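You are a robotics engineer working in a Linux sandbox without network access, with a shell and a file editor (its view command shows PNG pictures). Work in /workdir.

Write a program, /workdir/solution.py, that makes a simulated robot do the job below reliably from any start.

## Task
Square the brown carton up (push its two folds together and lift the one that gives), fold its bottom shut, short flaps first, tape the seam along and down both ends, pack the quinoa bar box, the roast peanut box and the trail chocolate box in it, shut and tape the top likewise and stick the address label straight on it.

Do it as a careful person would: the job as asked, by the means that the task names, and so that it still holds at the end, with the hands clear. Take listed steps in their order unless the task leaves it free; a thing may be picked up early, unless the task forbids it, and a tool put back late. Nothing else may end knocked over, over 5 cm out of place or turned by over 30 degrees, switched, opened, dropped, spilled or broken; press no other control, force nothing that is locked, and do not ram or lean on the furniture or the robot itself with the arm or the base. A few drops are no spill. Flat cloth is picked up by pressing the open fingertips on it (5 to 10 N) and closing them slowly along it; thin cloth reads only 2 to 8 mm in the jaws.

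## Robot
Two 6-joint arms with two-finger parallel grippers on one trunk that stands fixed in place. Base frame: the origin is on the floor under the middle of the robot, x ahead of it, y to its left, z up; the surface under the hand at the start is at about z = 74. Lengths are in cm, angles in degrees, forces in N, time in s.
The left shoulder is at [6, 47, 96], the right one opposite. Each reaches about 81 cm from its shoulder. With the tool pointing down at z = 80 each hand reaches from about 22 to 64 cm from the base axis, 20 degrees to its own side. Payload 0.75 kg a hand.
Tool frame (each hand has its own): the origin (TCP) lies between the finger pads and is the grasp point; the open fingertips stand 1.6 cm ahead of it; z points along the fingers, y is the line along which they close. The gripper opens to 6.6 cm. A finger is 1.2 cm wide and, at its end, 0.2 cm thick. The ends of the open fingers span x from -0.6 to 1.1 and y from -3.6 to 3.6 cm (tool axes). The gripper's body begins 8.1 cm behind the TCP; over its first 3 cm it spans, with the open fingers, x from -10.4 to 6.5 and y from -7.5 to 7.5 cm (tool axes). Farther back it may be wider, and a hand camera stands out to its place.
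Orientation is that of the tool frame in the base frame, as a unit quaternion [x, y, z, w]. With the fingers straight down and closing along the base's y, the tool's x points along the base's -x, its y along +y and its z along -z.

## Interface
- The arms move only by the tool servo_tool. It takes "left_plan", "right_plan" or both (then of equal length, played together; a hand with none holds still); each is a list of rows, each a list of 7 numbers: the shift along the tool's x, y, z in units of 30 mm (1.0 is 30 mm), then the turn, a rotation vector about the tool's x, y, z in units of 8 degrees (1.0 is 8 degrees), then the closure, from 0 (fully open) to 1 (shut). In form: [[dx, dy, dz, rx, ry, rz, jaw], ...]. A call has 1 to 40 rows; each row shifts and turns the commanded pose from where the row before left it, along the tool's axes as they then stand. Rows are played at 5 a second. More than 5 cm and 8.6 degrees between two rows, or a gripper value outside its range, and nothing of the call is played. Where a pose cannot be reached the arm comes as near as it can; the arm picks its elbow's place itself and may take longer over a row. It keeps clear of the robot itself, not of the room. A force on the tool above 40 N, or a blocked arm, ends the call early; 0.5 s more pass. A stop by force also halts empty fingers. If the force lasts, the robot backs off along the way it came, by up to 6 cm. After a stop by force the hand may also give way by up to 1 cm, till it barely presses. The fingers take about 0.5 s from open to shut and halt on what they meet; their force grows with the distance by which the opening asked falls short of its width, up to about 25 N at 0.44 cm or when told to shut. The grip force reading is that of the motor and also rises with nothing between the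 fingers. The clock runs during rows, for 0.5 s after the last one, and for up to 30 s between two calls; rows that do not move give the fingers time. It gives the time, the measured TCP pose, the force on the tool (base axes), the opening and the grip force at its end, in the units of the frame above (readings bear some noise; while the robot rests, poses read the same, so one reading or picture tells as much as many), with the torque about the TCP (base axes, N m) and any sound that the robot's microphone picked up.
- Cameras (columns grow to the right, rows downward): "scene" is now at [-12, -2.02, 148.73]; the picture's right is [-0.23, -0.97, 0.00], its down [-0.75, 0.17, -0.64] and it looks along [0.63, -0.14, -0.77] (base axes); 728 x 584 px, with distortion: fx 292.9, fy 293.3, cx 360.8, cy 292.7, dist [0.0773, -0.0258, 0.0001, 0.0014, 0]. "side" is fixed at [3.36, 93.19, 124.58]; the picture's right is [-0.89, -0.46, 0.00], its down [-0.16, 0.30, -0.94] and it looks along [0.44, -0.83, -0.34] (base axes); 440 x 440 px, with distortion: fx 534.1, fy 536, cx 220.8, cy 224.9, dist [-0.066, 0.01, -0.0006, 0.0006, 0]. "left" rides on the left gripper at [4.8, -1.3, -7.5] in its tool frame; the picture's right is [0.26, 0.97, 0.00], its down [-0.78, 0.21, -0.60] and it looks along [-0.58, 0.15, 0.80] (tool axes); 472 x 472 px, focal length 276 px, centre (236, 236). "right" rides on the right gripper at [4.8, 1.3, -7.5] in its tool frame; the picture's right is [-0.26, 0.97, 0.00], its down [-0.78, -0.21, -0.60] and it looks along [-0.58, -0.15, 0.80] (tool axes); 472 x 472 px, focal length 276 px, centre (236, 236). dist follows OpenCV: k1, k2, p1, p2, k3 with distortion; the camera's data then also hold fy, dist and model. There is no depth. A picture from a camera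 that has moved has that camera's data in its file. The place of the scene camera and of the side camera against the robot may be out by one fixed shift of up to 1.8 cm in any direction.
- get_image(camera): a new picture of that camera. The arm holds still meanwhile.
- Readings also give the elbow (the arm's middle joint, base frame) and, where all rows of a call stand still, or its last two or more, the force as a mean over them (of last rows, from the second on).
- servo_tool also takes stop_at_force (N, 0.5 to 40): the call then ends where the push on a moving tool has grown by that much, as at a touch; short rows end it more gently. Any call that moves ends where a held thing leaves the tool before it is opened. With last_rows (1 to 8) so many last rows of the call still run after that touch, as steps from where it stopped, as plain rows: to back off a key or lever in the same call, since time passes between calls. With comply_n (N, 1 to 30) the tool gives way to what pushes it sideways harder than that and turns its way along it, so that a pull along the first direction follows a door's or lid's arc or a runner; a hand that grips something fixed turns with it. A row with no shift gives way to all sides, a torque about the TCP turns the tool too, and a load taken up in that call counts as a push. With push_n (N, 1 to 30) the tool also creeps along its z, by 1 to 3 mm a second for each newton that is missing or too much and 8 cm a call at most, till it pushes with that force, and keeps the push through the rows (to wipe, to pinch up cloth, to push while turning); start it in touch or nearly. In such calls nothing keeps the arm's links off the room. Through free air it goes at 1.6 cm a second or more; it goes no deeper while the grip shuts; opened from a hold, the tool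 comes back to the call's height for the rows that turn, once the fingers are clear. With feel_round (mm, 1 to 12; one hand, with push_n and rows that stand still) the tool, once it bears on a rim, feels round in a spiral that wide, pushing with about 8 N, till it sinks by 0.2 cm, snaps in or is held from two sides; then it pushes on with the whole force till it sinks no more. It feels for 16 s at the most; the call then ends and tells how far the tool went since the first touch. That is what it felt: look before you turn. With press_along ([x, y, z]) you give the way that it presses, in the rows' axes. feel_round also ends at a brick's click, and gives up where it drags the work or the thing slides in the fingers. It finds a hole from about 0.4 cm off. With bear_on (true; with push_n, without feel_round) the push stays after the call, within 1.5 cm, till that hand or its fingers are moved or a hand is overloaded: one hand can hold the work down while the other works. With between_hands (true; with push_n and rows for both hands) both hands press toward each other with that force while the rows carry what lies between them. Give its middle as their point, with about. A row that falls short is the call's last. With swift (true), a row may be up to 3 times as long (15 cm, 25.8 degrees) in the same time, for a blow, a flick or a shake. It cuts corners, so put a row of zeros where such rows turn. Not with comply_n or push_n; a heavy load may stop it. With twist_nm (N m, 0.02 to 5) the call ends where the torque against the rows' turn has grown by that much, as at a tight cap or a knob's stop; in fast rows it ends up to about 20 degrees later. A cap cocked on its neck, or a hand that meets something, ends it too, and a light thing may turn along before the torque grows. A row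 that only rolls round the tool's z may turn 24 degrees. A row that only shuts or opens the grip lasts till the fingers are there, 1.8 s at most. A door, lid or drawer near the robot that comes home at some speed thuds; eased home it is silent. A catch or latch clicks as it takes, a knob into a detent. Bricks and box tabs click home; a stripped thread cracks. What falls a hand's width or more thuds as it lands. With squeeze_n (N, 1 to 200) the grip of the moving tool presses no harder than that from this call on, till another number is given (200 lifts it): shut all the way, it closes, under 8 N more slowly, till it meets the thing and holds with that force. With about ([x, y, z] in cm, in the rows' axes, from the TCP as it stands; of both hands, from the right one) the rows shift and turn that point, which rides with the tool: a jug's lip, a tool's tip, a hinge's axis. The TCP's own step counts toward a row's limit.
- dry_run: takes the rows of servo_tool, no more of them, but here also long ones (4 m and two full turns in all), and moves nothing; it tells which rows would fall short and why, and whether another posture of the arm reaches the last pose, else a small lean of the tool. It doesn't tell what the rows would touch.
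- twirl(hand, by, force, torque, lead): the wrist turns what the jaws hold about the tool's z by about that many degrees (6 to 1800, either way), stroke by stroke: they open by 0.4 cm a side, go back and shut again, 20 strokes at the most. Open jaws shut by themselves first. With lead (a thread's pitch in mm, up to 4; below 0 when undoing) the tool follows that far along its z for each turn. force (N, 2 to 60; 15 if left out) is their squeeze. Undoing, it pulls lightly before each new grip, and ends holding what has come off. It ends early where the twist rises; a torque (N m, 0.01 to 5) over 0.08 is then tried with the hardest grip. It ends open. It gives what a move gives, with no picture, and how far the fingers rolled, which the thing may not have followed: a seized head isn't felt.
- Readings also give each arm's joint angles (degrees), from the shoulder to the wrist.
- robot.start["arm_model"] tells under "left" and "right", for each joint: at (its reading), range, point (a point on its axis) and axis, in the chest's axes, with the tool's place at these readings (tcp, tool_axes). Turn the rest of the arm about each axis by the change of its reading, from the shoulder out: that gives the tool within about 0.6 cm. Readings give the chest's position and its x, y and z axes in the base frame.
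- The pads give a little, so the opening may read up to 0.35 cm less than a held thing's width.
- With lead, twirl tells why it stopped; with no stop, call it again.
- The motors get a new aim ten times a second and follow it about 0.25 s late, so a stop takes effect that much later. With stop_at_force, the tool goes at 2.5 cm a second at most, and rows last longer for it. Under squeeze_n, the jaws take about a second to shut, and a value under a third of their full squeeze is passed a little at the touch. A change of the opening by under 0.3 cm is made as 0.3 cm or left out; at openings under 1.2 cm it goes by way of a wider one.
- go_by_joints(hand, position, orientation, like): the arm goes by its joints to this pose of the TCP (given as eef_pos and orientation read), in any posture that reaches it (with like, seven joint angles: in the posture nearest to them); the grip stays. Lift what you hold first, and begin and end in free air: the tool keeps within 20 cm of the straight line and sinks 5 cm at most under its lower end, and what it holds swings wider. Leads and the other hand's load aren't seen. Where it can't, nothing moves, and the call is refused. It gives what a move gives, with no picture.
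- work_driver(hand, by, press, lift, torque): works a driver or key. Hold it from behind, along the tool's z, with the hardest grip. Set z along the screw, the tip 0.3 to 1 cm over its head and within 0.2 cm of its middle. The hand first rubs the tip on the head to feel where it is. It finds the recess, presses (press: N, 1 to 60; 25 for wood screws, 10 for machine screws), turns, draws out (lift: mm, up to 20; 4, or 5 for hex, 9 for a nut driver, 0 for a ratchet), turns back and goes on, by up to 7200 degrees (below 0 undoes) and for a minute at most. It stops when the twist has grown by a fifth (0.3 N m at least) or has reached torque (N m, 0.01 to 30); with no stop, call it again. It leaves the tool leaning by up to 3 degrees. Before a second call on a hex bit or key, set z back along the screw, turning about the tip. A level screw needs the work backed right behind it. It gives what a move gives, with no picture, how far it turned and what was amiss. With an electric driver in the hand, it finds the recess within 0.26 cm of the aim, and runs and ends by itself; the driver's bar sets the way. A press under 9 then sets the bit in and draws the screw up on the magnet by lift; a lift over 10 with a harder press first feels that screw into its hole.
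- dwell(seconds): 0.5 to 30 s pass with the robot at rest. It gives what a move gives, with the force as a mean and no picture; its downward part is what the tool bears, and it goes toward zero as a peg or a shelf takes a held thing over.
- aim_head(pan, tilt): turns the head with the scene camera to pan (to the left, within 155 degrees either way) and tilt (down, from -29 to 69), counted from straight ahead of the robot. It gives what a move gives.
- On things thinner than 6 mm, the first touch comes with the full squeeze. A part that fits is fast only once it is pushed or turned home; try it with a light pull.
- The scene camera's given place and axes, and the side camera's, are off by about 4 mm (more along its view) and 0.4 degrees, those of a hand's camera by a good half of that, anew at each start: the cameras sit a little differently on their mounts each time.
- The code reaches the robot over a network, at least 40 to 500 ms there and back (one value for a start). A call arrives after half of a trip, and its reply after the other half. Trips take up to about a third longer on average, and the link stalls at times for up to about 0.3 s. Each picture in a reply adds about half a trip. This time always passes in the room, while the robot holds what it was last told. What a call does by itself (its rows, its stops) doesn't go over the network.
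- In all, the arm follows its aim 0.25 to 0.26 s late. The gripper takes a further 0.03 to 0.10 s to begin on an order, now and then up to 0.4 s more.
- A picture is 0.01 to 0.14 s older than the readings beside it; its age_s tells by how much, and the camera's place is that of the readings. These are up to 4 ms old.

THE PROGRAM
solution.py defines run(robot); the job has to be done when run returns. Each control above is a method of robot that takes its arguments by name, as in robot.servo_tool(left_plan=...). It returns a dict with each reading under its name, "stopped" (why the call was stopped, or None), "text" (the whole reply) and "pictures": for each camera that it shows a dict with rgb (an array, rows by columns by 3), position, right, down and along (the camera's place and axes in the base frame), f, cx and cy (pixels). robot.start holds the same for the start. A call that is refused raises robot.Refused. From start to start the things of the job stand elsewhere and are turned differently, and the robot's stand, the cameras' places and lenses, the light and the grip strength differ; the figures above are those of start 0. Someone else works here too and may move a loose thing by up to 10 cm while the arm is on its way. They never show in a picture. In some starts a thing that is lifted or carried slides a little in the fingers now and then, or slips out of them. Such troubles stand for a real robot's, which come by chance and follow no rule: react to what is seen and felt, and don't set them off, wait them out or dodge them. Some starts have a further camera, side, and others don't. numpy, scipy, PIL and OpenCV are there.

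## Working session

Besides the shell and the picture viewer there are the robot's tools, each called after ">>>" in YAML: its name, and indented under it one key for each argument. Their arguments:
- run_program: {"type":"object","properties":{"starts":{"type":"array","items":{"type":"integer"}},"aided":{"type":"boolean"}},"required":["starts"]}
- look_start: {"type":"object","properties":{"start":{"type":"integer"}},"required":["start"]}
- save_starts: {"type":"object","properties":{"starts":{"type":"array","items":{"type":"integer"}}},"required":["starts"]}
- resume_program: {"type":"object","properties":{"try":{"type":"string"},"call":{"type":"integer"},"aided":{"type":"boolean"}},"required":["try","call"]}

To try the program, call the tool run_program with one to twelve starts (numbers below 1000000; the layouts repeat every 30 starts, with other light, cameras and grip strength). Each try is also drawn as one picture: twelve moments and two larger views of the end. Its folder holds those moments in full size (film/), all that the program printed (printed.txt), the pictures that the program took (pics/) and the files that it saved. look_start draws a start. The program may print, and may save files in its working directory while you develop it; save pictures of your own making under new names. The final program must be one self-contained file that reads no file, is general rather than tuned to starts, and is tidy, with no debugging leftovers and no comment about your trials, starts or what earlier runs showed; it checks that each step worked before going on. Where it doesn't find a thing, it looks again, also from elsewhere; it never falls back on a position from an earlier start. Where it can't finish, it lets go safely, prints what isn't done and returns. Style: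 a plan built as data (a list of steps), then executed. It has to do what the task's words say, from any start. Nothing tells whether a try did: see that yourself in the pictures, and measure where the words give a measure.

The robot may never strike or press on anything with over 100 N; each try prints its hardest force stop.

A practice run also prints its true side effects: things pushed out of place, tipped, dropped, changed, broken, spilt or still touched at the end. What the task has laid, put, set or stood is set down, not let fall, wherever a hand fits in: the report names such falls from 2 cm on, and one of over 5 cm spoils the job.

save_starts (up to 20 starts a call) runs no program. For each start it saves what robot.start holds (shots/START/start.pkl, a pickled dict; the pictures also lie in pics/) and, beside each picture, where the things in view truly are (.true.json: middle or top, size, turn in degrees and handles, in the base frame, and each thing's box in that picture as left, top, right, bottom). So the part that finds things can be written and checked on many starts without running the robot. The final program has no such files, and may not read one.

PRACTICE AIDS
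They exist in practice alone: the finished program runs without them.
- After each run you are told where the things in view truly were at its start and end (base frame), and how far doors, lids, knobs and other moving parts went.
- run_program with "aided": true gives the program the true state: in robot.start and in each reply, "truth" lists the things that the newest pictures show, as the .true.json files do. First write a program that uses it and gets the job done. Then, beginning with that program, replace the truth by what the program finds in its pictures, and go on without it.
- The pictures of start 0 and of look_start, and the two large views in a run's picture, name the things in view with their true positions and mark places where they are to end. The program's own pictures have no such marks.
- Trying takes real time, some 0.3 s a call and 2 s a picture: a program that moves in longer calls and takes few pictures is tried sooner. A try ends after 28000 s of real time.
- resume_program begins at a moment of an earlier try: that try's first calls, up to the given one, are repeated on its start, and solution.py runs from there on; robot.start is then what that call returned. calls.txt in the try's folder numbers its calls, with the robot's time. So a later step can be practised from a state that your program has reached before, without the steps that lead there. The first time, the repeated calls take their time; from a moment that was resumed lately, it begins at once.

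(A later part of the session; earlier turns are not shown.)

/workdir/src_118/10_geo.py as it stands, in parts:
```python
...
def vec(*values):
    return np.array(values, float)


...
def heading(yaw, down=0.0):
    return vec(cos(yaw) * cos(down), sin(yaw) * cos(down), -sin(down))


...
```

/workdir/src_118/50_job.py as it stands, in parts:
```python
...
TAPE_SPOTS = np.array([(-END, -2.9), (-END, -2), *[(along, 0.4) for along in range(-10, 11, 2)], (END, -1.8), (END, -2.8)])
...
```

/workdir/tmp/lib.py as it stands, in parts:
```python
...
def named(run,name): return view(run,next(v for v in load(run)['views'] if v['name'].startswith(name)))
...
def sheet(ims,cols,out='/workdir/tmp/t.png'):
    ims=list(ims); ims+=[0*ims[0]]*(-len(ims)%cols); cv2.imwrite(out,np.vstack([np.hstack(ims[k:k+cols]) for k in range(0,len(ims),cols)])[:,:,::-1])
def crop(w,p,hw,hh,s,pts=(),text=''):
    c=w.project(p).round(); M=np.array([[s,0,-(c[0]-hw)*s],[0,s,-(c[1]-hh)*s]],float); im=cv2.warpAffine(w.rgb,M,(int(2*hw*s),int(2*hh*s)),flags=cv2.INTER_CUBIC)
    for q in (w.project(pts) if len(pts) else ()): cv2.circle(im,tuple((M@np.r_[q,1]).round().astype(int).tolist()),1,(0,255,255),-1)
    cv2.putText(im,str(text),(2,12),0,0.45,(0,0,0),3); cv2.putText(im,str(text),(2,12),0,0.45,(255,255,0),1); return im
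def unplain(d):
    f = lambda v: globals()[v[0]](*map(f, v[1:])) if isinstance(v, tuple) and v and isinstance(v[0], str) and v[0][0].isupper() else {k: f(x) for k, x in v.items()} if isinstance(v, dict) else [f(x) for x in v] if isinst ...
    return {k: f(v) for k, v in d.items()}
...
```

```bash
cd /workdir; cat src/80_plan.py src/35_room.py
```

```text
# ---------------------------------------------------------------- the plan

def closing(end):
    """The steps that shut and tape the carton's upper end."""
    to_fold, to_tape = (Job.swing, "folding", 91, 2.5), (Job.swing, "taping", 138)
    return [
        (f"fold the {end}'s right short flap", [(Job.splay, 2), to_fold, (Job.fold_short, "right", 3.0)]),
        (f"fold the {end}'s left short flap", [(Job.splay, 2), to_fold, (Job.fold_short, "left", -0.8)]),
        (f"press the {end}'s short flaps down", [to_fold, (Job.set_short,)]),
        (f"turn the carton for taping the {end}", [(*to_tape, 2.0)]),
        (f"fold the {end}'s long flaps", [(Job.free_long,), (*to_tape, 2.8), (Job.fold_long,)]),
        (f"tape the {end}", [(*to_tape, 2.8), (Job.lay_gun_ready,), (Job.tape,), (Job.check_tape,)]),
    ]


def plan():
    """The steps: what each achieves, and its actions.  An action checks its result, and a step that fails is begun again."""
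    quinoa, peanut, chocolate = "quinoa bar box", "roast peanut box", "trail chocolate box"
    to_pack = (Job.swing, "packing", 174, 2.5)
    return [
        ("line up the cameras with the arms", [(Job.calibrate,)]),
        ("find the things", [(Job.take_stock,)]),
        *[(f"move the {name} out of the way", [(Job.set_aside, name, ahead, inset)])
          for name, ahead, inset in ((peanut, 5, 4.3), (quinoa, 14.5, 5), (chocolate, 24, 6))],
        ("square the carton up", [(Job.draw_flat,), (Job.open_flat,), (Job.square_up,)]),
        ("stand it bottom up", [(Job.stand_up,)]),
        ("splay the bottom's long flaps", [(Job.splay,)]),
        *closing("bottom"),
        ("turn the carton over", [(Job.turn_over,)]),
        ("spread the top flaps", [to_pack, (Job.bend, (-58, -33), (-72, -41))]),
        *[(f"pack the {name}", [to_pack, (Job.pack, name, *place)])
          for name, *place in ((quinoa, 4.0, 0.7, 180, 13), (peanut, -2.4, 0.7, 180, -9), (chocolate, 1.4, 4.6, 90, 0))],
        ("raise the top flaps", [to_pack, (Job.bend, (6, -10), (10, -10))]),
        *closing("top"),
        ("stick the address label on", [(Job.stick_label,)]),
    ]


def carry_out(job, actions):
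    """Try a step up to four times; gives None once it has worked, else the last trouble."""
    troubles, last = (Trouble, job.robot.Refused), None
    for job.attempt in range(4):
        try:
            for action, *arguments in actions:
                action(job, *arguments)
            return None
        except troubles as trouble:
            last = trouble
        for _ in range(3):
            with suppress(*troubles):
                job.retreat()
                break
    return last


def run(robot):
    job, steps = Job(robot), plan()
    for number, (_, actions) in enumerate(steps):
        trouble = carry_out(job, actions)
        if trouble is not None:
            print(f"Stopped because {trouble}.  Not done: {'; '.join(what for what, _ in steps[number:])}.")
            return
    print("The carton is packed, taped and labelled.")

# ---------------------------------------------------------------- things and clearance

SQUARE = np.array([[-1, -1], [1, -1], [1, 1], [-1, 1]])


class Block(namedtuple("Block", "middle yaw size")):
    """An upright cuboid."""

    @property
    def axes(self):
        return turn(Z, self.yaw)

    def corners(self):
        signs = np.array([[x, y, z] for z in (-1, 1) for x, y in SQUARE])
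        return self.middle + signs * self.size / 2 @ self.axes.T

    def panels(self):
        return self.corners()[[[4, 5, 6, 7], [0, 1, 5, 4], [1, 2, 6, 5], [2, 3, 7, 6], [3, 0, 4, 7]], :]

    def distance(self, points):
        out = abs((points - self.middle) @ self.axes) - self.size / 2
        return np.linalg.norm(out.clip(0), axis=-1) + out.max(-1).clip(None, 0)


TABLETOP = Block(vec(60, 0, TABLE - 5), 0, vec(200, 300, 10))
TRUNK = Block(vec(8.3, 0, 78.5), 0, vec(20, 120, 10))


def hand_points(pose):
    """Points on the skin of a hand: fingers, rail, both cameras and the wrist."""
    points = [(0.2 + x * (0.6 + 0.2 * d), y * (pose.gap / 2 + 0.3 + 0.2 * d), TIP - d)
              for d in np.arange(0, 9.8, 0.8) for x in (-1, 0, 1) for y in (-1, 1)]
    for xs, ys, zs in (((-2, 2), np.linspace(-7.5, 7.5, 9), (-8.1, -11.1)), ((3.5, 6.5), (-3, 0, 3), (-7.2, -10)),
                       ((-6.5, -8.5, -10.4), (-2.2, 0, 2.2), (-8.1, -13)), ((-3, 3), (-3, 3), (-14, -17, -20, -23))):
        points += [(x, y, z) for x in xs for y in ys for z in zs]
    return pose.p + np.array(points) @ pose.axes.T


def clearance(poses, blocks):
    points = np.vstack([hand_points(pose) for pose in poses])
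    return min(block.distance(points).min() for block in blocks)


def reach(side, poses):
    return min(margin(side, *pose[:2]) for pose in poses)


def shifted(pose, by, gap=None):
    return Pose(pose.p + by, pose.axes, pose.gap if gap is None else gap)


def backed(pose, by, gap=None):
    return shifted(pose, -by * pose.axes[:, 2], gap)


def disc(centre, radius):
    return np.array([centre + radius * heading(angle) for angle in range(0, 360, 15)])


RED, GREEN, BLUE = (358, 17, 0.22), (105, 42, 0.15), (218, 22, 0.35)
BOXES = {"roast peanut box": (vec(7.5, 5.2, 4.0), RED), "quinoa bar box": (vec(9.0, 4.8, 3.8), GREEN),
         "trail chocolate box": (vec(10.0, 4.5, 3.0), BLUE)}
LABEL, FEEDER = vec(11.4, 7.6, 0), vec(11.8, 12, 7.5)

# The tape gun in its own axes: from the handle toward the roller, across, and along the roller.
GUN, GUN_GRIP, ROLLER, ROLLER_RADIUS = vec(30.7, 12.5, 5.8), vec(-4.3, -1.8, -1), vec(14.15, -5.05, 0), 1.2
HANDLE = Block(vec(-8.9, -1.75, 0), 0, vec(12.9, 2.2, 3)).corners()
HUB = disc(vec(3.45, 0.87, 2.5), 3.6)
ROLL = np.r_[disc(vec(3.45, 0.87, 2.4), 5.5), disc(vec(3.45, 0.87, -2.4), 5.5)]
PLATE = np.array([(u, v, -2.8) for u, v in ((-3.2, 1.2), (6.5, 1.2), (14.3, -5.2), (14.3, -6.3), (-3.2, -3.9))])
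BAND = np.array([(u, v, w) for u, v in ((10.3, -0.6), (13.2, -6), (14.2, -6.3), (15.3, -5.3)) for w in (-2.4, 2.4)])


def feeder_of(label):
    return Block(label.middle + label.axes @ vec(2.8, 0, -FEEDER[2] / 2), label.yaw, FEEDER)


LONG, WIDE, DEEP, FLAP, CARD = 22.0, 15.0, 10.0, 7.5, 0.35


class Carton(namedtuple("Carton", "middle axes wall flaps", defaults=(90, np.zeros(8)))):
    """The carton: its axes run along the seam, across the seam and toward the bottom.

    wall is the angle between its walls, 90 when square.  flaps are the angles by which the flaps are folded in:
    two long and two short ones at the bottom, then the same at the top.
    """

    @property
    def lying(self):
        return abs(self.axes[2, 1]) > 0.7

    @property
    def on_end(self):
        return abs(self.axes[2, 0]) > 0.7

    @property
    def upper(self):
        """Which of the flaps are uppermost."""
        return np.repeat([self.axes[2, 2] > 0.7, self.axes[2, 2] < -0.7], 4)

    @property
    def seam(self):
        """The middle of the upper rim and the direction of the seam."""
        return self.middle + Z * DEEP / 2, wrap(yaw_of(self.axes[:, 0]) - 130, 180) + 130

    def block(self):
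        yaw = yaw_of(self.axes[:, int(self.on_end)])
        corners = self.panels().reshape(-1, 3) @ turn(Z, yaw)
        return Block(turn(Z, yaw) @ (corners.min(0) + corners.max(0)) / 2, yaw, np.ptp(corners, axis=0))

    def holds(self, pose):
        return Pose(self.middle + self.axes @ pose.p, self.axes @ pose.axes, pose.gap, self.axes @ pose.push)

    def panels(self):
        """The corners of the outer faces of its walls and flaps."""
        long, short = X * LONG / 2, heading(self.wall) * WIDE / 2
        halves, middles = np.array([long, -long, short, -short] * 2), np.array([-short, short, long, -long] * 2)
        out, up = unit(np.cross(halves, Z)), np.repeat([Z, -Z], 4, 0)
        angles = np.reshape(self.flaps, (8, 1))
        along, normals = up * cos(angles) - out * sin(angles), out * cos(angles) + up * sin(angles)
        centres = np.r_[middles[:4] + out[:4] * CARD, middles + up * DEEP / 2 + along * FLAP / 2 + normals * CARD]
        spans = np.stack([np.r_[halves[:4] + 0.2 * unit(halves[:4]), halves - 0.1 * unit(halves)],
                          np.r_[up[:4] * DEEP / 2, along * FLAP / 2]], 1)
        return self.middle + (centres[:, None] + SQUARE @ spans) @ self.axes.T

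    def resting(self, place, lift=0.0):
        """The carton moved onto the table at a place."""
        lowest = self._replace(middle=np.zeros(3)).panels()[..., 2].min()
        return self._replace(middle=at_height(place, TABLE + lift - lowest))

    def way_to(self, place, axes):
        """Stations from here to another place and turn, clear of the table."""
        spin = turn_of(axes @ self.axes.T)
        way = [self._replace(axes=turn(spin, t) @ self.axes).resting(self.middle + (place - self.middle) * t, 1.5)
               for t in np.linspace(0, 1, 9)]
        return [self, *way, way[-1].resting(place)]
```

```bash
cd /workdir; grep -n -E "^#[0-9]+ (--|TROUBLE|taped)" runs/118_start633/notes.txt | cut -c1-330 | sed -n 14,60p; cat src/60_tape.py; grep -n "def taped" -A22 src/40_see.py
```

```text
38:#219 -- 13 tape the bottom
110:#303 TROUBLE the move was stopped: stopped in row 19 (right hand): the held thing left the tool; the commanded pose is now the measured one [('tape', 'self.put_gun()'), ('put_gun', 'body.go(arm, *arm.through(*self.gun_lift(self.home)[::-1]), '), ('go', 'self.move({arm: path}, **options)')] L lag[0. 0. 0.] F[-0. -0.  0.] R la
113:#330 taped [1 1 1 1 1 1 1 1 1 1 1 0 0]
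114:#332 taped [1 1 1 1 1 1 1 1 1 1 1 1 1]
115:#333 TROUBLE the tape has gaps [('dev', 'steps(job, int(FROM) if SNAP else 0)'), ('steps', 't = carry_out(job, actions)'), ('carry_out', 'action(job, *arguments)')] L lag[ 0.1 -0.1 -0.3] F[ 2. -1.  1.] R lag[ 0.1 -0.2 -0.3] F[-1. -0. -3.]
187:#429 taped [1 1 1 1 1 1 1 1 1 1 1 0 0]
188:#431 taped [1 1 1 1 1 1 1 1 1 1 1 1 1]
189:#432 TROUBLE the tape has gaps [('dev', 'steps(job, int(FROM) if SNAP else 0)'), ('steps', 't = carry_out(job, actions)'), ('carry_out', 'action(job, *arguments)')] L lag[ 0.3  0.  -0.3] F[ 3. -0.  1.] R lag[ 0.1 -0.1 -0.2] F[ 0. -0. -2.]
227:#497 taped [1 1 1 1 1 1 1 1 1 1 1 1 1]
228:#499 taped [1 1 1 1 1 1 1 1 1 1 1 1 1]
229:#500 -- 14 turn the carton over
233:#523 -- 15 spread the top flaps
236:#533 -- 16 pack the quinoa bar box
237:#546 -- 17 pack the roast peanut box
239:#560 -- 18 pack the trail chocolate box
241:#574 -- 19 raise the top flaps
245:#585 -- 20 fold the top's right short flap
249:#608 -- 21 fold the top's left short flap
252:#623 -- 22 press the top's short flaps down
255:#638 -- 23 turn the carton for taping the top
257:#646 -- 24 fold the top's long flaps
260:#675 -- 25 tape the top
297:#733 taped [1 1 1 1 1 1 1 1 1 1 1 1 1]
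298:#735 taped [0 0 1 1 1 1 1 1 1 1 1 1 1]
299:#736 TROUBLE the tape has gaps [('dev', 'steps(job, int(FROM) if SNAP else 0)'), ('steps', 't = carry_out(job, actions)'), ('carry_out', 'action(job, *arguments)')] L lag[ 0.3  0.1 -0.2] F[ 3. -0.  1.] R lag[ 0.2 -0.1 -0.3] F[-0. -0. -2.]
337:#801 taped [1 1 1 1 1 1 1 1 1 1 1 1 1]
338:#803 taped [1 1 1 1 1 1 1 1 1 1 1 1 1]
339:#804 -- 26 stick the address label on


class TapeRun:
    """One run of the tape gun: up the far wall, along the seam and down the near wall."""

    def __init__(self, job):
        self.job, self.body, self.arm = job, job.body, job.right
        self.trim = 0.0     # sideways correction that has proved to lay tape
        self.sink = 0.0     # how far below its goal the roller should ride to press hard enough

    def roll(self, along, up, lean, facing=0, force=0.0):
        """The hand's pose with the roller on a spot of the seam's line and the gun leaning toward its way."""
        rim, yaw = self.job.carton.seam
        way, side = heading(yaw), heading(yaw + 90)
        normal, ahead = Z * cos(facing) + way * sin(facing), -Z * cos(lean) - way * sin(lean)
        axes = np.column_stack([ahead, np.cross(side, ahead), side]) @ self.job.gun_hold.T
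        roller = rim + way * along + side * self.trim + Z * (CARD + up) + normal * ROLLER_RADIUS
        return Pose(roller - axes @ self.arm.lever, axes, 0.0, -normal * force)

    def go(self, *spots, step=0.5):
        self.body.go(self.arm, *[self.roll(*spot) for spot in spots], step=step, swing=4, free=False)

    def steer(self, *spots):
        self.body.insist({self.arm: [self.roll(*spot) for spot in spots]}, normal=Z, step=0.5, swing=4)

    def gauge(self, least=5.5, bare=False):
        """See how the gun sits in the hand and where the carton stands; tells whether the gun is seen to sit well.

        Unless the gun is bare, the tape that trails from the roller hides all but its sideways shift.
        """
        job, arm, hand, view = self.job, self.arm, self.arm.pose, self.job.look()
        axes = hand.axes @ job.gun_hold
        middle, axes, clarity = fit_held_gun(view, hand.p + hand.axes @ arm.lever - axes @ ROLLER, axes)
        if clarity > least:
            shift = (middle + axes @ ROLLER - hand.p - hand.axes @ arm.lever) @ axes * vec(bare, bare, 1)
            job.gun_hold = hand.axes.T @ axes if bare else job.gun_hold @ turn(Y, -np.degrees(shift[2] / (ROLLER - GUN_GRIP)[0]))
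            arm.lever = arm.lever + job.gun_hold @ shift
        job.glance(view)
        slide = abs((middle + axes @ GUN_GRIP - hand.p) @ axes[:, 2])
        return clarity > least and slide < 0.7 + job.attempt / 10 if bare else clarity > 3

    def tries(self, rips=1):
        """Counts the tries of a stroke, the later ones a little to either side, till the tape has been heard to unroll."""
        trim, self.body.sounds = self.trim, ""
        for again, self.trim in enumerate([trim] + sorted((0, -0.9, 0.9), key=lambda other: abs(other - trim))):
            yield again
            if self.body.sounds.count("rip") >= rips:
                return
        self.trim = trim

    def on_wall(self, out, lean, start, stop, least):
        """Roll over an end wall with no more force than it takes, since that force pries the grip open."""
        def spot(up, force=0.0):
            return END * out, up, lean, 90 * out, force

        self.go(spot(start))
        for force in range(least, 14, 2):
            self.go(spot(start, force))
            if "rip" in self.body.sounds:
                self.body.sounds = "rip"        # the stroke has to unroll tape too, however many presses did
                break
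        self.go(spot(start, force + 1), spot(stop, force + 1), spot(stop), step=0.3)

    @staticmethod
    def on_top(along, up=0.0, force=0.0):
        return along, up, np.interp(along, [-10, -3, 4, 9, 11], [0, 8, 20, 36, 42]), 0, force

    def touch_down(self, along):
        self.steer(*[self.on_top(along, 0.8)] * 2)
        self.gauge()
        self.steer(*[self.on_top(along, 0.8)] * 2)
        self.sink = np.clip(self.arm.lag[2] + 0.75, -0.4, 0.45)
        self.go(self.on_top(along), self.on_top(along, 0, 12))
        self.press_on(along)

    def press_on(self, along):
        """Roll on along the top; how deep the hand sinks there tells where the roller truly is."""
        self.steer(self.on_top(along, 0, 12))
        if along < 9:
            self.arm.lever = self.arm.lever + self.arm.pose.axes[2] * np.clip(self.arm.lag[2] - self.sink, -0.3, 0.5)

    def along_top(self, *stations):
        heard = ""
        for start, stop in zip(stations, stations[1:]):
            for again in self.tries():
                if again:
                    self.go(self.on_top(stop), self.on_top(stop, 0.8))
                    self.touch_down(max(start - 1, -10.2))
                self.press_on(stop + 0.5 * (again > 0 and stop < 9))
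            heard += self.body.sounds
        if "rip" not in heard:
            raise Trouble("the tape does not unroll")

    def far_half(self):
        for lean in range(-25, 0, 4):
            above = (-END - 2.5, 3, lean + 10, -90)
            if inverse("right", *self.roll(*above)[:2])[2] > STRAIGHT - 5:
                break
        self.body.go(self.arm, *self.arm.through(inverse("right", *self.roll(*above)[:2])))
        for again in self.tries(2):
            self.go(above, step=1.0)
            bare = "rip" not in self.body.sounds
            if bare and again > 1:
                raise Trouble("the tape does not take")
            if not self.gauge(5.5 - self.job.attempt / 2, bare):
                raise Trouble("the tape gun has shifted in the hand")
            self.go(above, (-END - 2, -4.2, lean, -90), step=1.5)
            self.on_wall(-1, lean, -4.2, -0.5, 10 if again else 9)
        self.go((-END - 0.5, 1.8, lean / 2, -90))
        self.touch_down(-10.2)
        self.along_top(-10.2, -7.6, -5.2, -2.8)

    def near_half(self):
        self.gauge()
        self.along_top(-2.8, -0.3, 2.3, 4.9, 7.5, 10.1)
        self.trim += 0.5        # the tape's pull draws the soft waist aside
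        self.go((END - 0.5, 0, 44, 0, 4), (END + 1.2, 0, 50))
        self.steer(*[(END + 0.8, 0, 56, 90)] * 2)
        for again in self.tries(2):
            self.go((END + 0.5, -1.9, 62, 90))
            self.body.relax()
            if again:
                self.gauge(1.5)
            self.on_wall(1, 62, -1.9, -5.7, 9 if again else 7)
        self.cut()
        self.go((END + 3, -4, 36, 90), (END + 3, 6, 25, 90), (0, 8, 10), step=1.5)

    def cut(self):
        """Tip the gun till its blade meets the wall and the tape is heard to part."""
        self.body.sounds = ""
        for force in (5, 8, 11):
            self.go((END, -4.4, 50, 90), (END + 0.4, -4, 34, 90, force), (END + 0.4, -4, 36, 90))
            if "snap" in self.body.sounds:
                break
261:def taped(view, spots, across):
262-    """Whether tape lies at each of some spots on the seam's line: it differs in colour from the card on both sides."""
263-    saturation = colours(view.rgb)[1]
264-    card_left, left, right, card_right = sample(saturation, view.project(spots + vec(-4, -1.3, 1.3, 4)[:, None, None] * across))
265-    return (abs(left + right - card_left - card_right) > 0.15) & view.holds(spots)
266-
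267-
268-def paler(view, patch, other):
269-    """Whether one flat patch has much less colour than another."""
270-    grid, saturation = np.array([(x, y, 0) for x, y in product(np.linspace(-0.3, 0.3, 12), repeat=2)]), colours(view.rgb)[1]
271-    here, there = (sample(saturation, view.project(p.middle + grid * p.size @ p.axes.T)) for p in (patch, other))
272-    return np.median(here) < 0.6 * np.median(there)
```

```bash
cd /workdir; cat > tmp/q.py <<'E'
from lib import *
run='118_start633'
ims=[]
for n in ['330s','429s','497s','733s','801s','332r','431r','499r','735r','803r']:
    w=named(run,n); C=unplain(w.meta['world'])['carton']; rim,yaw=C.seam; way,across=heading(yaw),heading(yaw+90)
    spots=rim+TAPE_SPOTS@[way,Z]; pts=(spots+vec(-4,-1.3,1.3,4)[:,None,None]*across).reshape(-1,3)
    ims.append(crop(w,rim+way*6,45,45,4,pts,n) if 's' in n else crop(w,rim-way*10,180,180,1,pts,n))
sheet(ims,5)
E
cd tmp; python3 q.py; sed -n 38,112p ../runs/118_start633/notes.txt | cut -c1-170
```

```text
#219 -- 13 tape the bottom
#223 carton [ 42.4 -12.2  86.5] yaw 138 wall 86 q 0.48 [90. 90. 90. 90.] T [47.2, -6.2, 86.6] 139.0 90 rb=91 bb=90 fb=90 rw=88 lb=92 lw=88 bt=3
#233    (-13.8, 3.0, -15.0, -90.0)  roller [-15.2   0.1   3.1] true [-15.   -0.1   3.5] [-8. -1. -7.] 2.18 
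#234    gauge [-0.2  0.2  0.2] q 12
#234 carton [ 42.4 -12.2  86.5] yaw 138 wall 86 q 0.49 [90. 90. 90. 90.] T [47.2, -6.2, 86.6] 139.0 90 rb=91 bb=90 fb=90 rw=88 lb=92 lw=88 bt=3
#235    (-13.3, -4.2, -25.0, -90.0)  roller [-15.2   0.   -4.3] true [-14.6  -0.2  -4. ] [-4.  0. -4.] 2.18 
#236    (-11.3, -4.2, -25.0, -90.0, 0.0)  roller [-13.    0.1  -4.6] true [-12.6  -0.2  -4.4] [10.  1. -4.] 2.18 
#237    (-11.3, -4.2, -25.0, -90.0, 9.0)  roller [-11.   -0.2  -4.7] true [-12.2  -0.4  -5.6] [10. -1. -3.] 2.35 
#238    (-11.3, -4.2, -25.0, -90.0, 11.0)  roller [-10.8  -0.2  -4.8] true [-12.1  -0.5  -5.7] [10. -2. -3.] 2.35 
#239    (-11.3, -4.2, -25.0, -90.0, 13.0)  roller [-10.8  -0.2  -4.8] true [-12.1  -0.5  -5.7] [11. -3. -2.] 2.35 
#240    (-11.3, -0.5, -25.0, -90.0, 0.0)  roller [-13.4  -0.1  -0.6] true [-13.   -0.3  -0.7] [ 1. -0. -6.] 2.18 rip
#241    (-13.8, 3.0, -15.0, -90.0)  roller [-15.3   0.3   2.6] true [-15.    0.    2.5] [ 2. -0. -7.] 2.18 
#242    gauge [ 0.3 -0.1  0.1] q 10
#242 carton [ 42.4 -12.3  86.5] yaw 138 wall 86 q 0.49 [90. 90. 90. 90.] T [47.2, -6.2, 86.6] 139.0 90 rb=91 bb=90 fb=90 rw=88 lb=92 lw=88 bt=3
#243    (-13.3, -4.2, -25.0, -90.0)  roller [-15.1   0.   -4.2] true [-14.6  -0.2  -4.3] [-3.  0. -3.] 2.18 
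#244    (-11.3, -4.2, -25.0, -90.0, 0.0)  roller [-13.1   0.1  -4.6] true [-12.5  -0.2  -4.7] [10.  1. -3.] 2.18 snap
#245    (-11.3, -4.2, -25.0, -90.0, 10.0)  roller [-10.9  -0.1  -5. ] true [-12.   -0.6  -6.2] [10. -2. -3.] 2.35 rip
#246    (-11.3, -0.5, -25.0, -90.0, 0.0)  roller [-13.3  -0.1  -0.7] true [-12.8  -0.3  -1. ] [ 0. -0. -6.] 2.18 rip
#247    (-11.8, 1.8, -12.5, -90.0)  roller [-13.4   0.    1.3] true [-12.7  -0.2   1.1] [ 7.  1. -3.] 2.18 
#249    (-10.2, 0.8, 0.0, 0.0, 0.0)  roller [-10.4   0.1   1.6] true [-9.9 -0.3  1.3] [ 6.  2. -3.] 2.18 
#250    gauge [ 0.6 -0.2 -0. ] q 12
#250 carton [ 42.4 -12.2  86.5] yaw 139 wall 86 q 0.42 [90. 90. 90. 90.] T [47.2, -6.3, 86.6] 139.0 90 rb=91 bb=90 fb=90 rw=87 lb=92 lw=87 bt=3
#252    (-10.2, 0.8, 0.0, 0.0, 0.0)  roller [-10.2  -0.1   1.9] true [-9.7 -0.4  1.4] [-1. -0. -5.] 2.18 
#253    (-10.2, 0.0, 0.0, 0.0, 12.0)  roller [-10.4  -0.4   1.5] true [-9.5 -0.5  1.2] [ 2.  0. 12.] 2.21 rip
#254    (-10.2, 0.0, 0.0, 0.0, 12.0)  roller [-10.4  -0.4   1.5] true [-9.5 -0.5  1.2] [ 4.  0. 15.] 2.21 
#255    (-7.6, 0.0, 2.7, 0.0, 12.0)  roller [-8.2  0.4  1.1] true [-7.3  0.4  1.2] [4. 1. 9.] 2.21 rip
#256    (-5.2, 0.0, 5.5, 0.0, 12.0)  roller [-5.3  0.3  0.8] true [-4.6  0.3  1.2] [4. 1. 8.] 2.18 rip, rip
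#257    (-2.8, 0.0, 8.3, 0.0, 12.0)  roller [-2.9 -0.   0.8] true [-2.2  0.2  1.2] [3. 1. 6.] 2.18 rip
#259    gauge [-0.  -0.1  0.4] q 11
#259 carton [ 42.6 -12.2  86.5] yaw 138 wall 86 q 0.49 [90. 90. 90. 90.] T [47.2, -6.2, 86.6] 139.0 90 fb=90 rb=91 bb=90 lb=92 rw=88 lw=88
#260    (-0.3, 0.0, 12.6, 0.0, 12.0)  roller [-0.2  0.1  0.8] true [0.4 0.1 1.2] [4. 3. 7.] 2.18 rip, rip
#261    (2.3, 0.0, 17.1, 0.0, 12.0)  roller [ 1.7 -0.   0.6] true [2.1 0.2 1.2] [-0. -3.  8.] 2.21 
#262    (2.3, 0.8, 17.1, 0.0, 0.0)  roller [ 3.5 -0.2  1.5] true [ 4.3 -0.2  1.7] [-0. -0. -6.] 2.18 rip
#264    (-1.3, 0.8, 10.9, 0.0, 0.0)  roller [-0.9 -0.2  1.8] true [-0.2 -0.1  2.1] [-1. -2. -4.] 2.18 
#265    gauge [ 0.3 -0.3  0.2] q 8
#265 carton [ 42.6 -12.1  86.5] yaw 138 wall 86 q 0.52 [90. 90. 90. 90.] T [47.4, -6.1, 86.6] 139.0 90 fb=90 rb=91 bb=90 lb=92 rw=88 lw=88
#267    (-1.3, 0.8, 10.9, 0.0, 0.0)  roller [-1.3  0.   1.6] true [-0.5 -0.1  1.9] [ 3.  3. -2.] 2.18 
#268    (-1.3, 0.0, 10.9, 0.0, 12.0)  roller [-1.4 -0.2  0.9] true [-0.7 -0.1  1.2] [ 3.  3. 13.] 2.18 rip
#269    (-1.3, 0.0, 10.9, 0.0, 12.0)  roller [-1.4 -0.2  0.9] true [-0.7 -0.1  1.2] [ 2.  2. 14.] 2.18 
#270    (2.8, 0.0, 17.9, 0.0, 12.0)  roller [1.4 0.5 0.5] true [1.2 0.4 1.2] [-1. -4.  5.] 2.26 rip
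#271    (4.9, 0.0, 22.9, 0.0, 12.0)  roller [4.4 0.2 0.5] true [3.7 0.1 1.2] [-1. -4.  4.] 2.33 rip
#272    (7.5, 0.0, 31.2, 0.0, 12.0)  roller [7.5 0.1 0.5] true [ 6.5 -0.1  1.2] [ 0. -5.  3.] 2.35 rip, rip
#273    (10.1, 0.0, 39.3, 0.0, 12.0)  roller [10.4  0.   0.5] true [ 9.5 -0.1  1.2] [-0. -5.  4.] 2.35 rip
#274    (12.5, 0.0, 50.0) 0.5 roller [13.9  0.6  0.5] true [14.9  0.7 -0.5] [ 0. -6. -5.] 2.21 rip
#276    (12.2, 0.0, 56.0, 90.0) 0.5 roller [13.9  0.4 -1.3] true [14.8  0.7 -2.3] [-1.  6. -4.] 2.21 
#277    (11.8, -1.9, 62.0, 90.0) 0.5 roller [12.8  0.6 -2.8] true [13.6  0.8 -3.8] [ 1. -3. -4.] 2.21 
#278    (11.3, -1.9, 62.0, 90.0, 0.0) 0.5 roller [12.5  0.6 -2.8] true [13.3  0.7 -3.8] [-2. -0. -6.] 2.21 
#279    (11.3, -1.9, 62.0, 90.0, 7.0) 0.5 roller [11.2  0.6 -2.5] true [13.3  0.9 -4.8] [-3. -0. -4.] 2.35 
#280    (11.3, -1.9, 62.0, 90.0, 9.0) 0.5 roller [11.2  0.6 -2.5] true [13.3  0.9 -4.8] [-5.  3. -4.] 2.35 snap, rip
#281    (11.3, -5.7, 62.0, 90.0, 0.0) 0.5 roller [12.4  0.4 -6.5] true [14.4  0.7 -8.6] [-1. -2. -4.] 2.35 
#282    (11.8, -1.9, 62.0, 90.0) 0.9 roller [12.8  1.1 -3. ] true [14.7  1.3 -5.3] [ 1.  2. -7.] 2.35 
#283    gauge [-0.2 -0.8  0.9] q 4
#283 carton [ 42.5 -12.1  86.5] yaw 138 wall 88 q 0.38 [90. 90. 90. 90.] T [47.3, -6.1, 86.6] 139.0 90 fb=90 rb=91 bb=90 lb=92 rw=88 lw=88
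#284    (11.3, -1.9, 62.0, 90.0, 0.0) 0.9 roller [12.4  1.  -3. ] true [14.2  0.4 -5.2] [-1.  8. -7.] 2.35 
#285    (11.3, -1.9, 62.0, 90.0, 9.0) 0.9 roller [11.2  0.9 -2.9] true [13.1  0.3 -5.2] [-4.  8. -5.] 2.35 
#286    (11.3, -5.7, 62.0, 90.0, 0.0) 0.9 roller [12.4  0.9 -6.6] true [14.5  0.1 -8.9] [ 0. -4. -5.] 2.38 
#287    (11.8, -1.9, 62.0, 90.0)  roller [12.8  0.1 -3.2] true [15.  -0.5 -5.6] [-0.  2. -7.] 2.38 
#288    gauge [-0.  -0.3  0.8] q 4
#288 carton [ 42.7 -12.3  86.5] yaw 138 wall 84 q 0.39 [90. 90. 90. 90.] T [47.3, -6.2, 86.6] 139.0 90 fb=90 rb=91 bb=90 lb=92 rw=88 lw=88
#289    (11.3, -1.9, 62.0, 90.0, 0.0)  roller [12.3  0.  -3.2] true [14.5 -1.5 -5.6] [-0.  7. -5.] 2.35 
#290    (11.3, -1.9, 62.0, 90.0, 9.0)  roller [11.2  0.  -3. ] true [13.4 -1.4 -5.5] [-4.  8. -5.] 2.38 
#291    (11.3, -5.7, 62.0, 90.0, 0.0)  roller [12.6 -0.1 -6.5] true [14.9 -1.5 -9.1] [ 0.  2. -6.] 2.38 
#292    (11.8, -1.9, 62.0, 90.0) -0.9 roller [12.8 -0.8 -3.1] true [15.  -2.2 -5.5] [-0.  0. -8.] 2.38 
#293    gauge [-0.3 -0.3  0.1] q 4
#293 carton [ 42.6 -12.2  86.5] yaw 139 wall 86 q 0.38 [90. 90. 90. 90.] T [47.4, -6.2, 86.6] 139.0 90 fb=90 rb=91 bb=90 lb=92 rw=88 lw=88
#294    (11.3, -1.9, 62.0, 90.0, 0.0) -0.9 roller [12.4 -0.8 -3.2] true [14.5 -2.1 -5.6] [ 0.  7. -6.] 2.38 
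#295    (11.3, -1.9, 62.0, 90.0, 9.0) -0.9 roller [11. -1. -3.] true [13.2 -2.4 -5.5] [-4.  7. -4.] 2.38 
#296    (11.3, -5.7, 62.0, 90.0, 0.0) -0.9 roller [12.4 -0.9 -6.5] true [14.6 -2.3 -8.9] [ 0. -3. -5.] 2.4 
#297    (11.8, -4.0, 36.0, 90.0) 0.5 roller [12.9  0.7 -4.6] true [15.7 -0.8 -5.9] [-0. -4. -4.] 2.38 
#298    (11.8, -4.0, 36.0, 90.0) 0.5 roller [12.9  0.7 -4.6] true [15.7 -0.9 -5.9] [-1. -5. -4.] 2.38 
#299    (11.8, -4.0, 36.0, 90.0) 0.5 roller [12.7  0.7 -4.6] true [15.6 -1.  -5.9] [-1. -4. -4.] 2.38 
#300    (0.0, 8.0, 10.0) 0.5 roller [-0.1  0.8  8.8] true [ 1.9 -2.   8.6] [-4. -4. -7.] 2.23 snap
#303 TROUBLE the move was stopped: stopped in row 19 (right hand): the held thing left the tool; the commanded pose is now the measured one [('tape', 'self.put_gun()'), (
#310 carton [ 42.6 -12.2  86.5] yaw 139 wall 86 q 0.47 [90. 90. 90. 90.] T [47.4, -6.2, 86.6] 139.0 90
#329 carton [ 42.6 -12.2  86.5] yaw 139 wall 86 q 0.47 [90. 90. 90. 90.] T [47.4, -6.2, 86.6] 139.0 90
```

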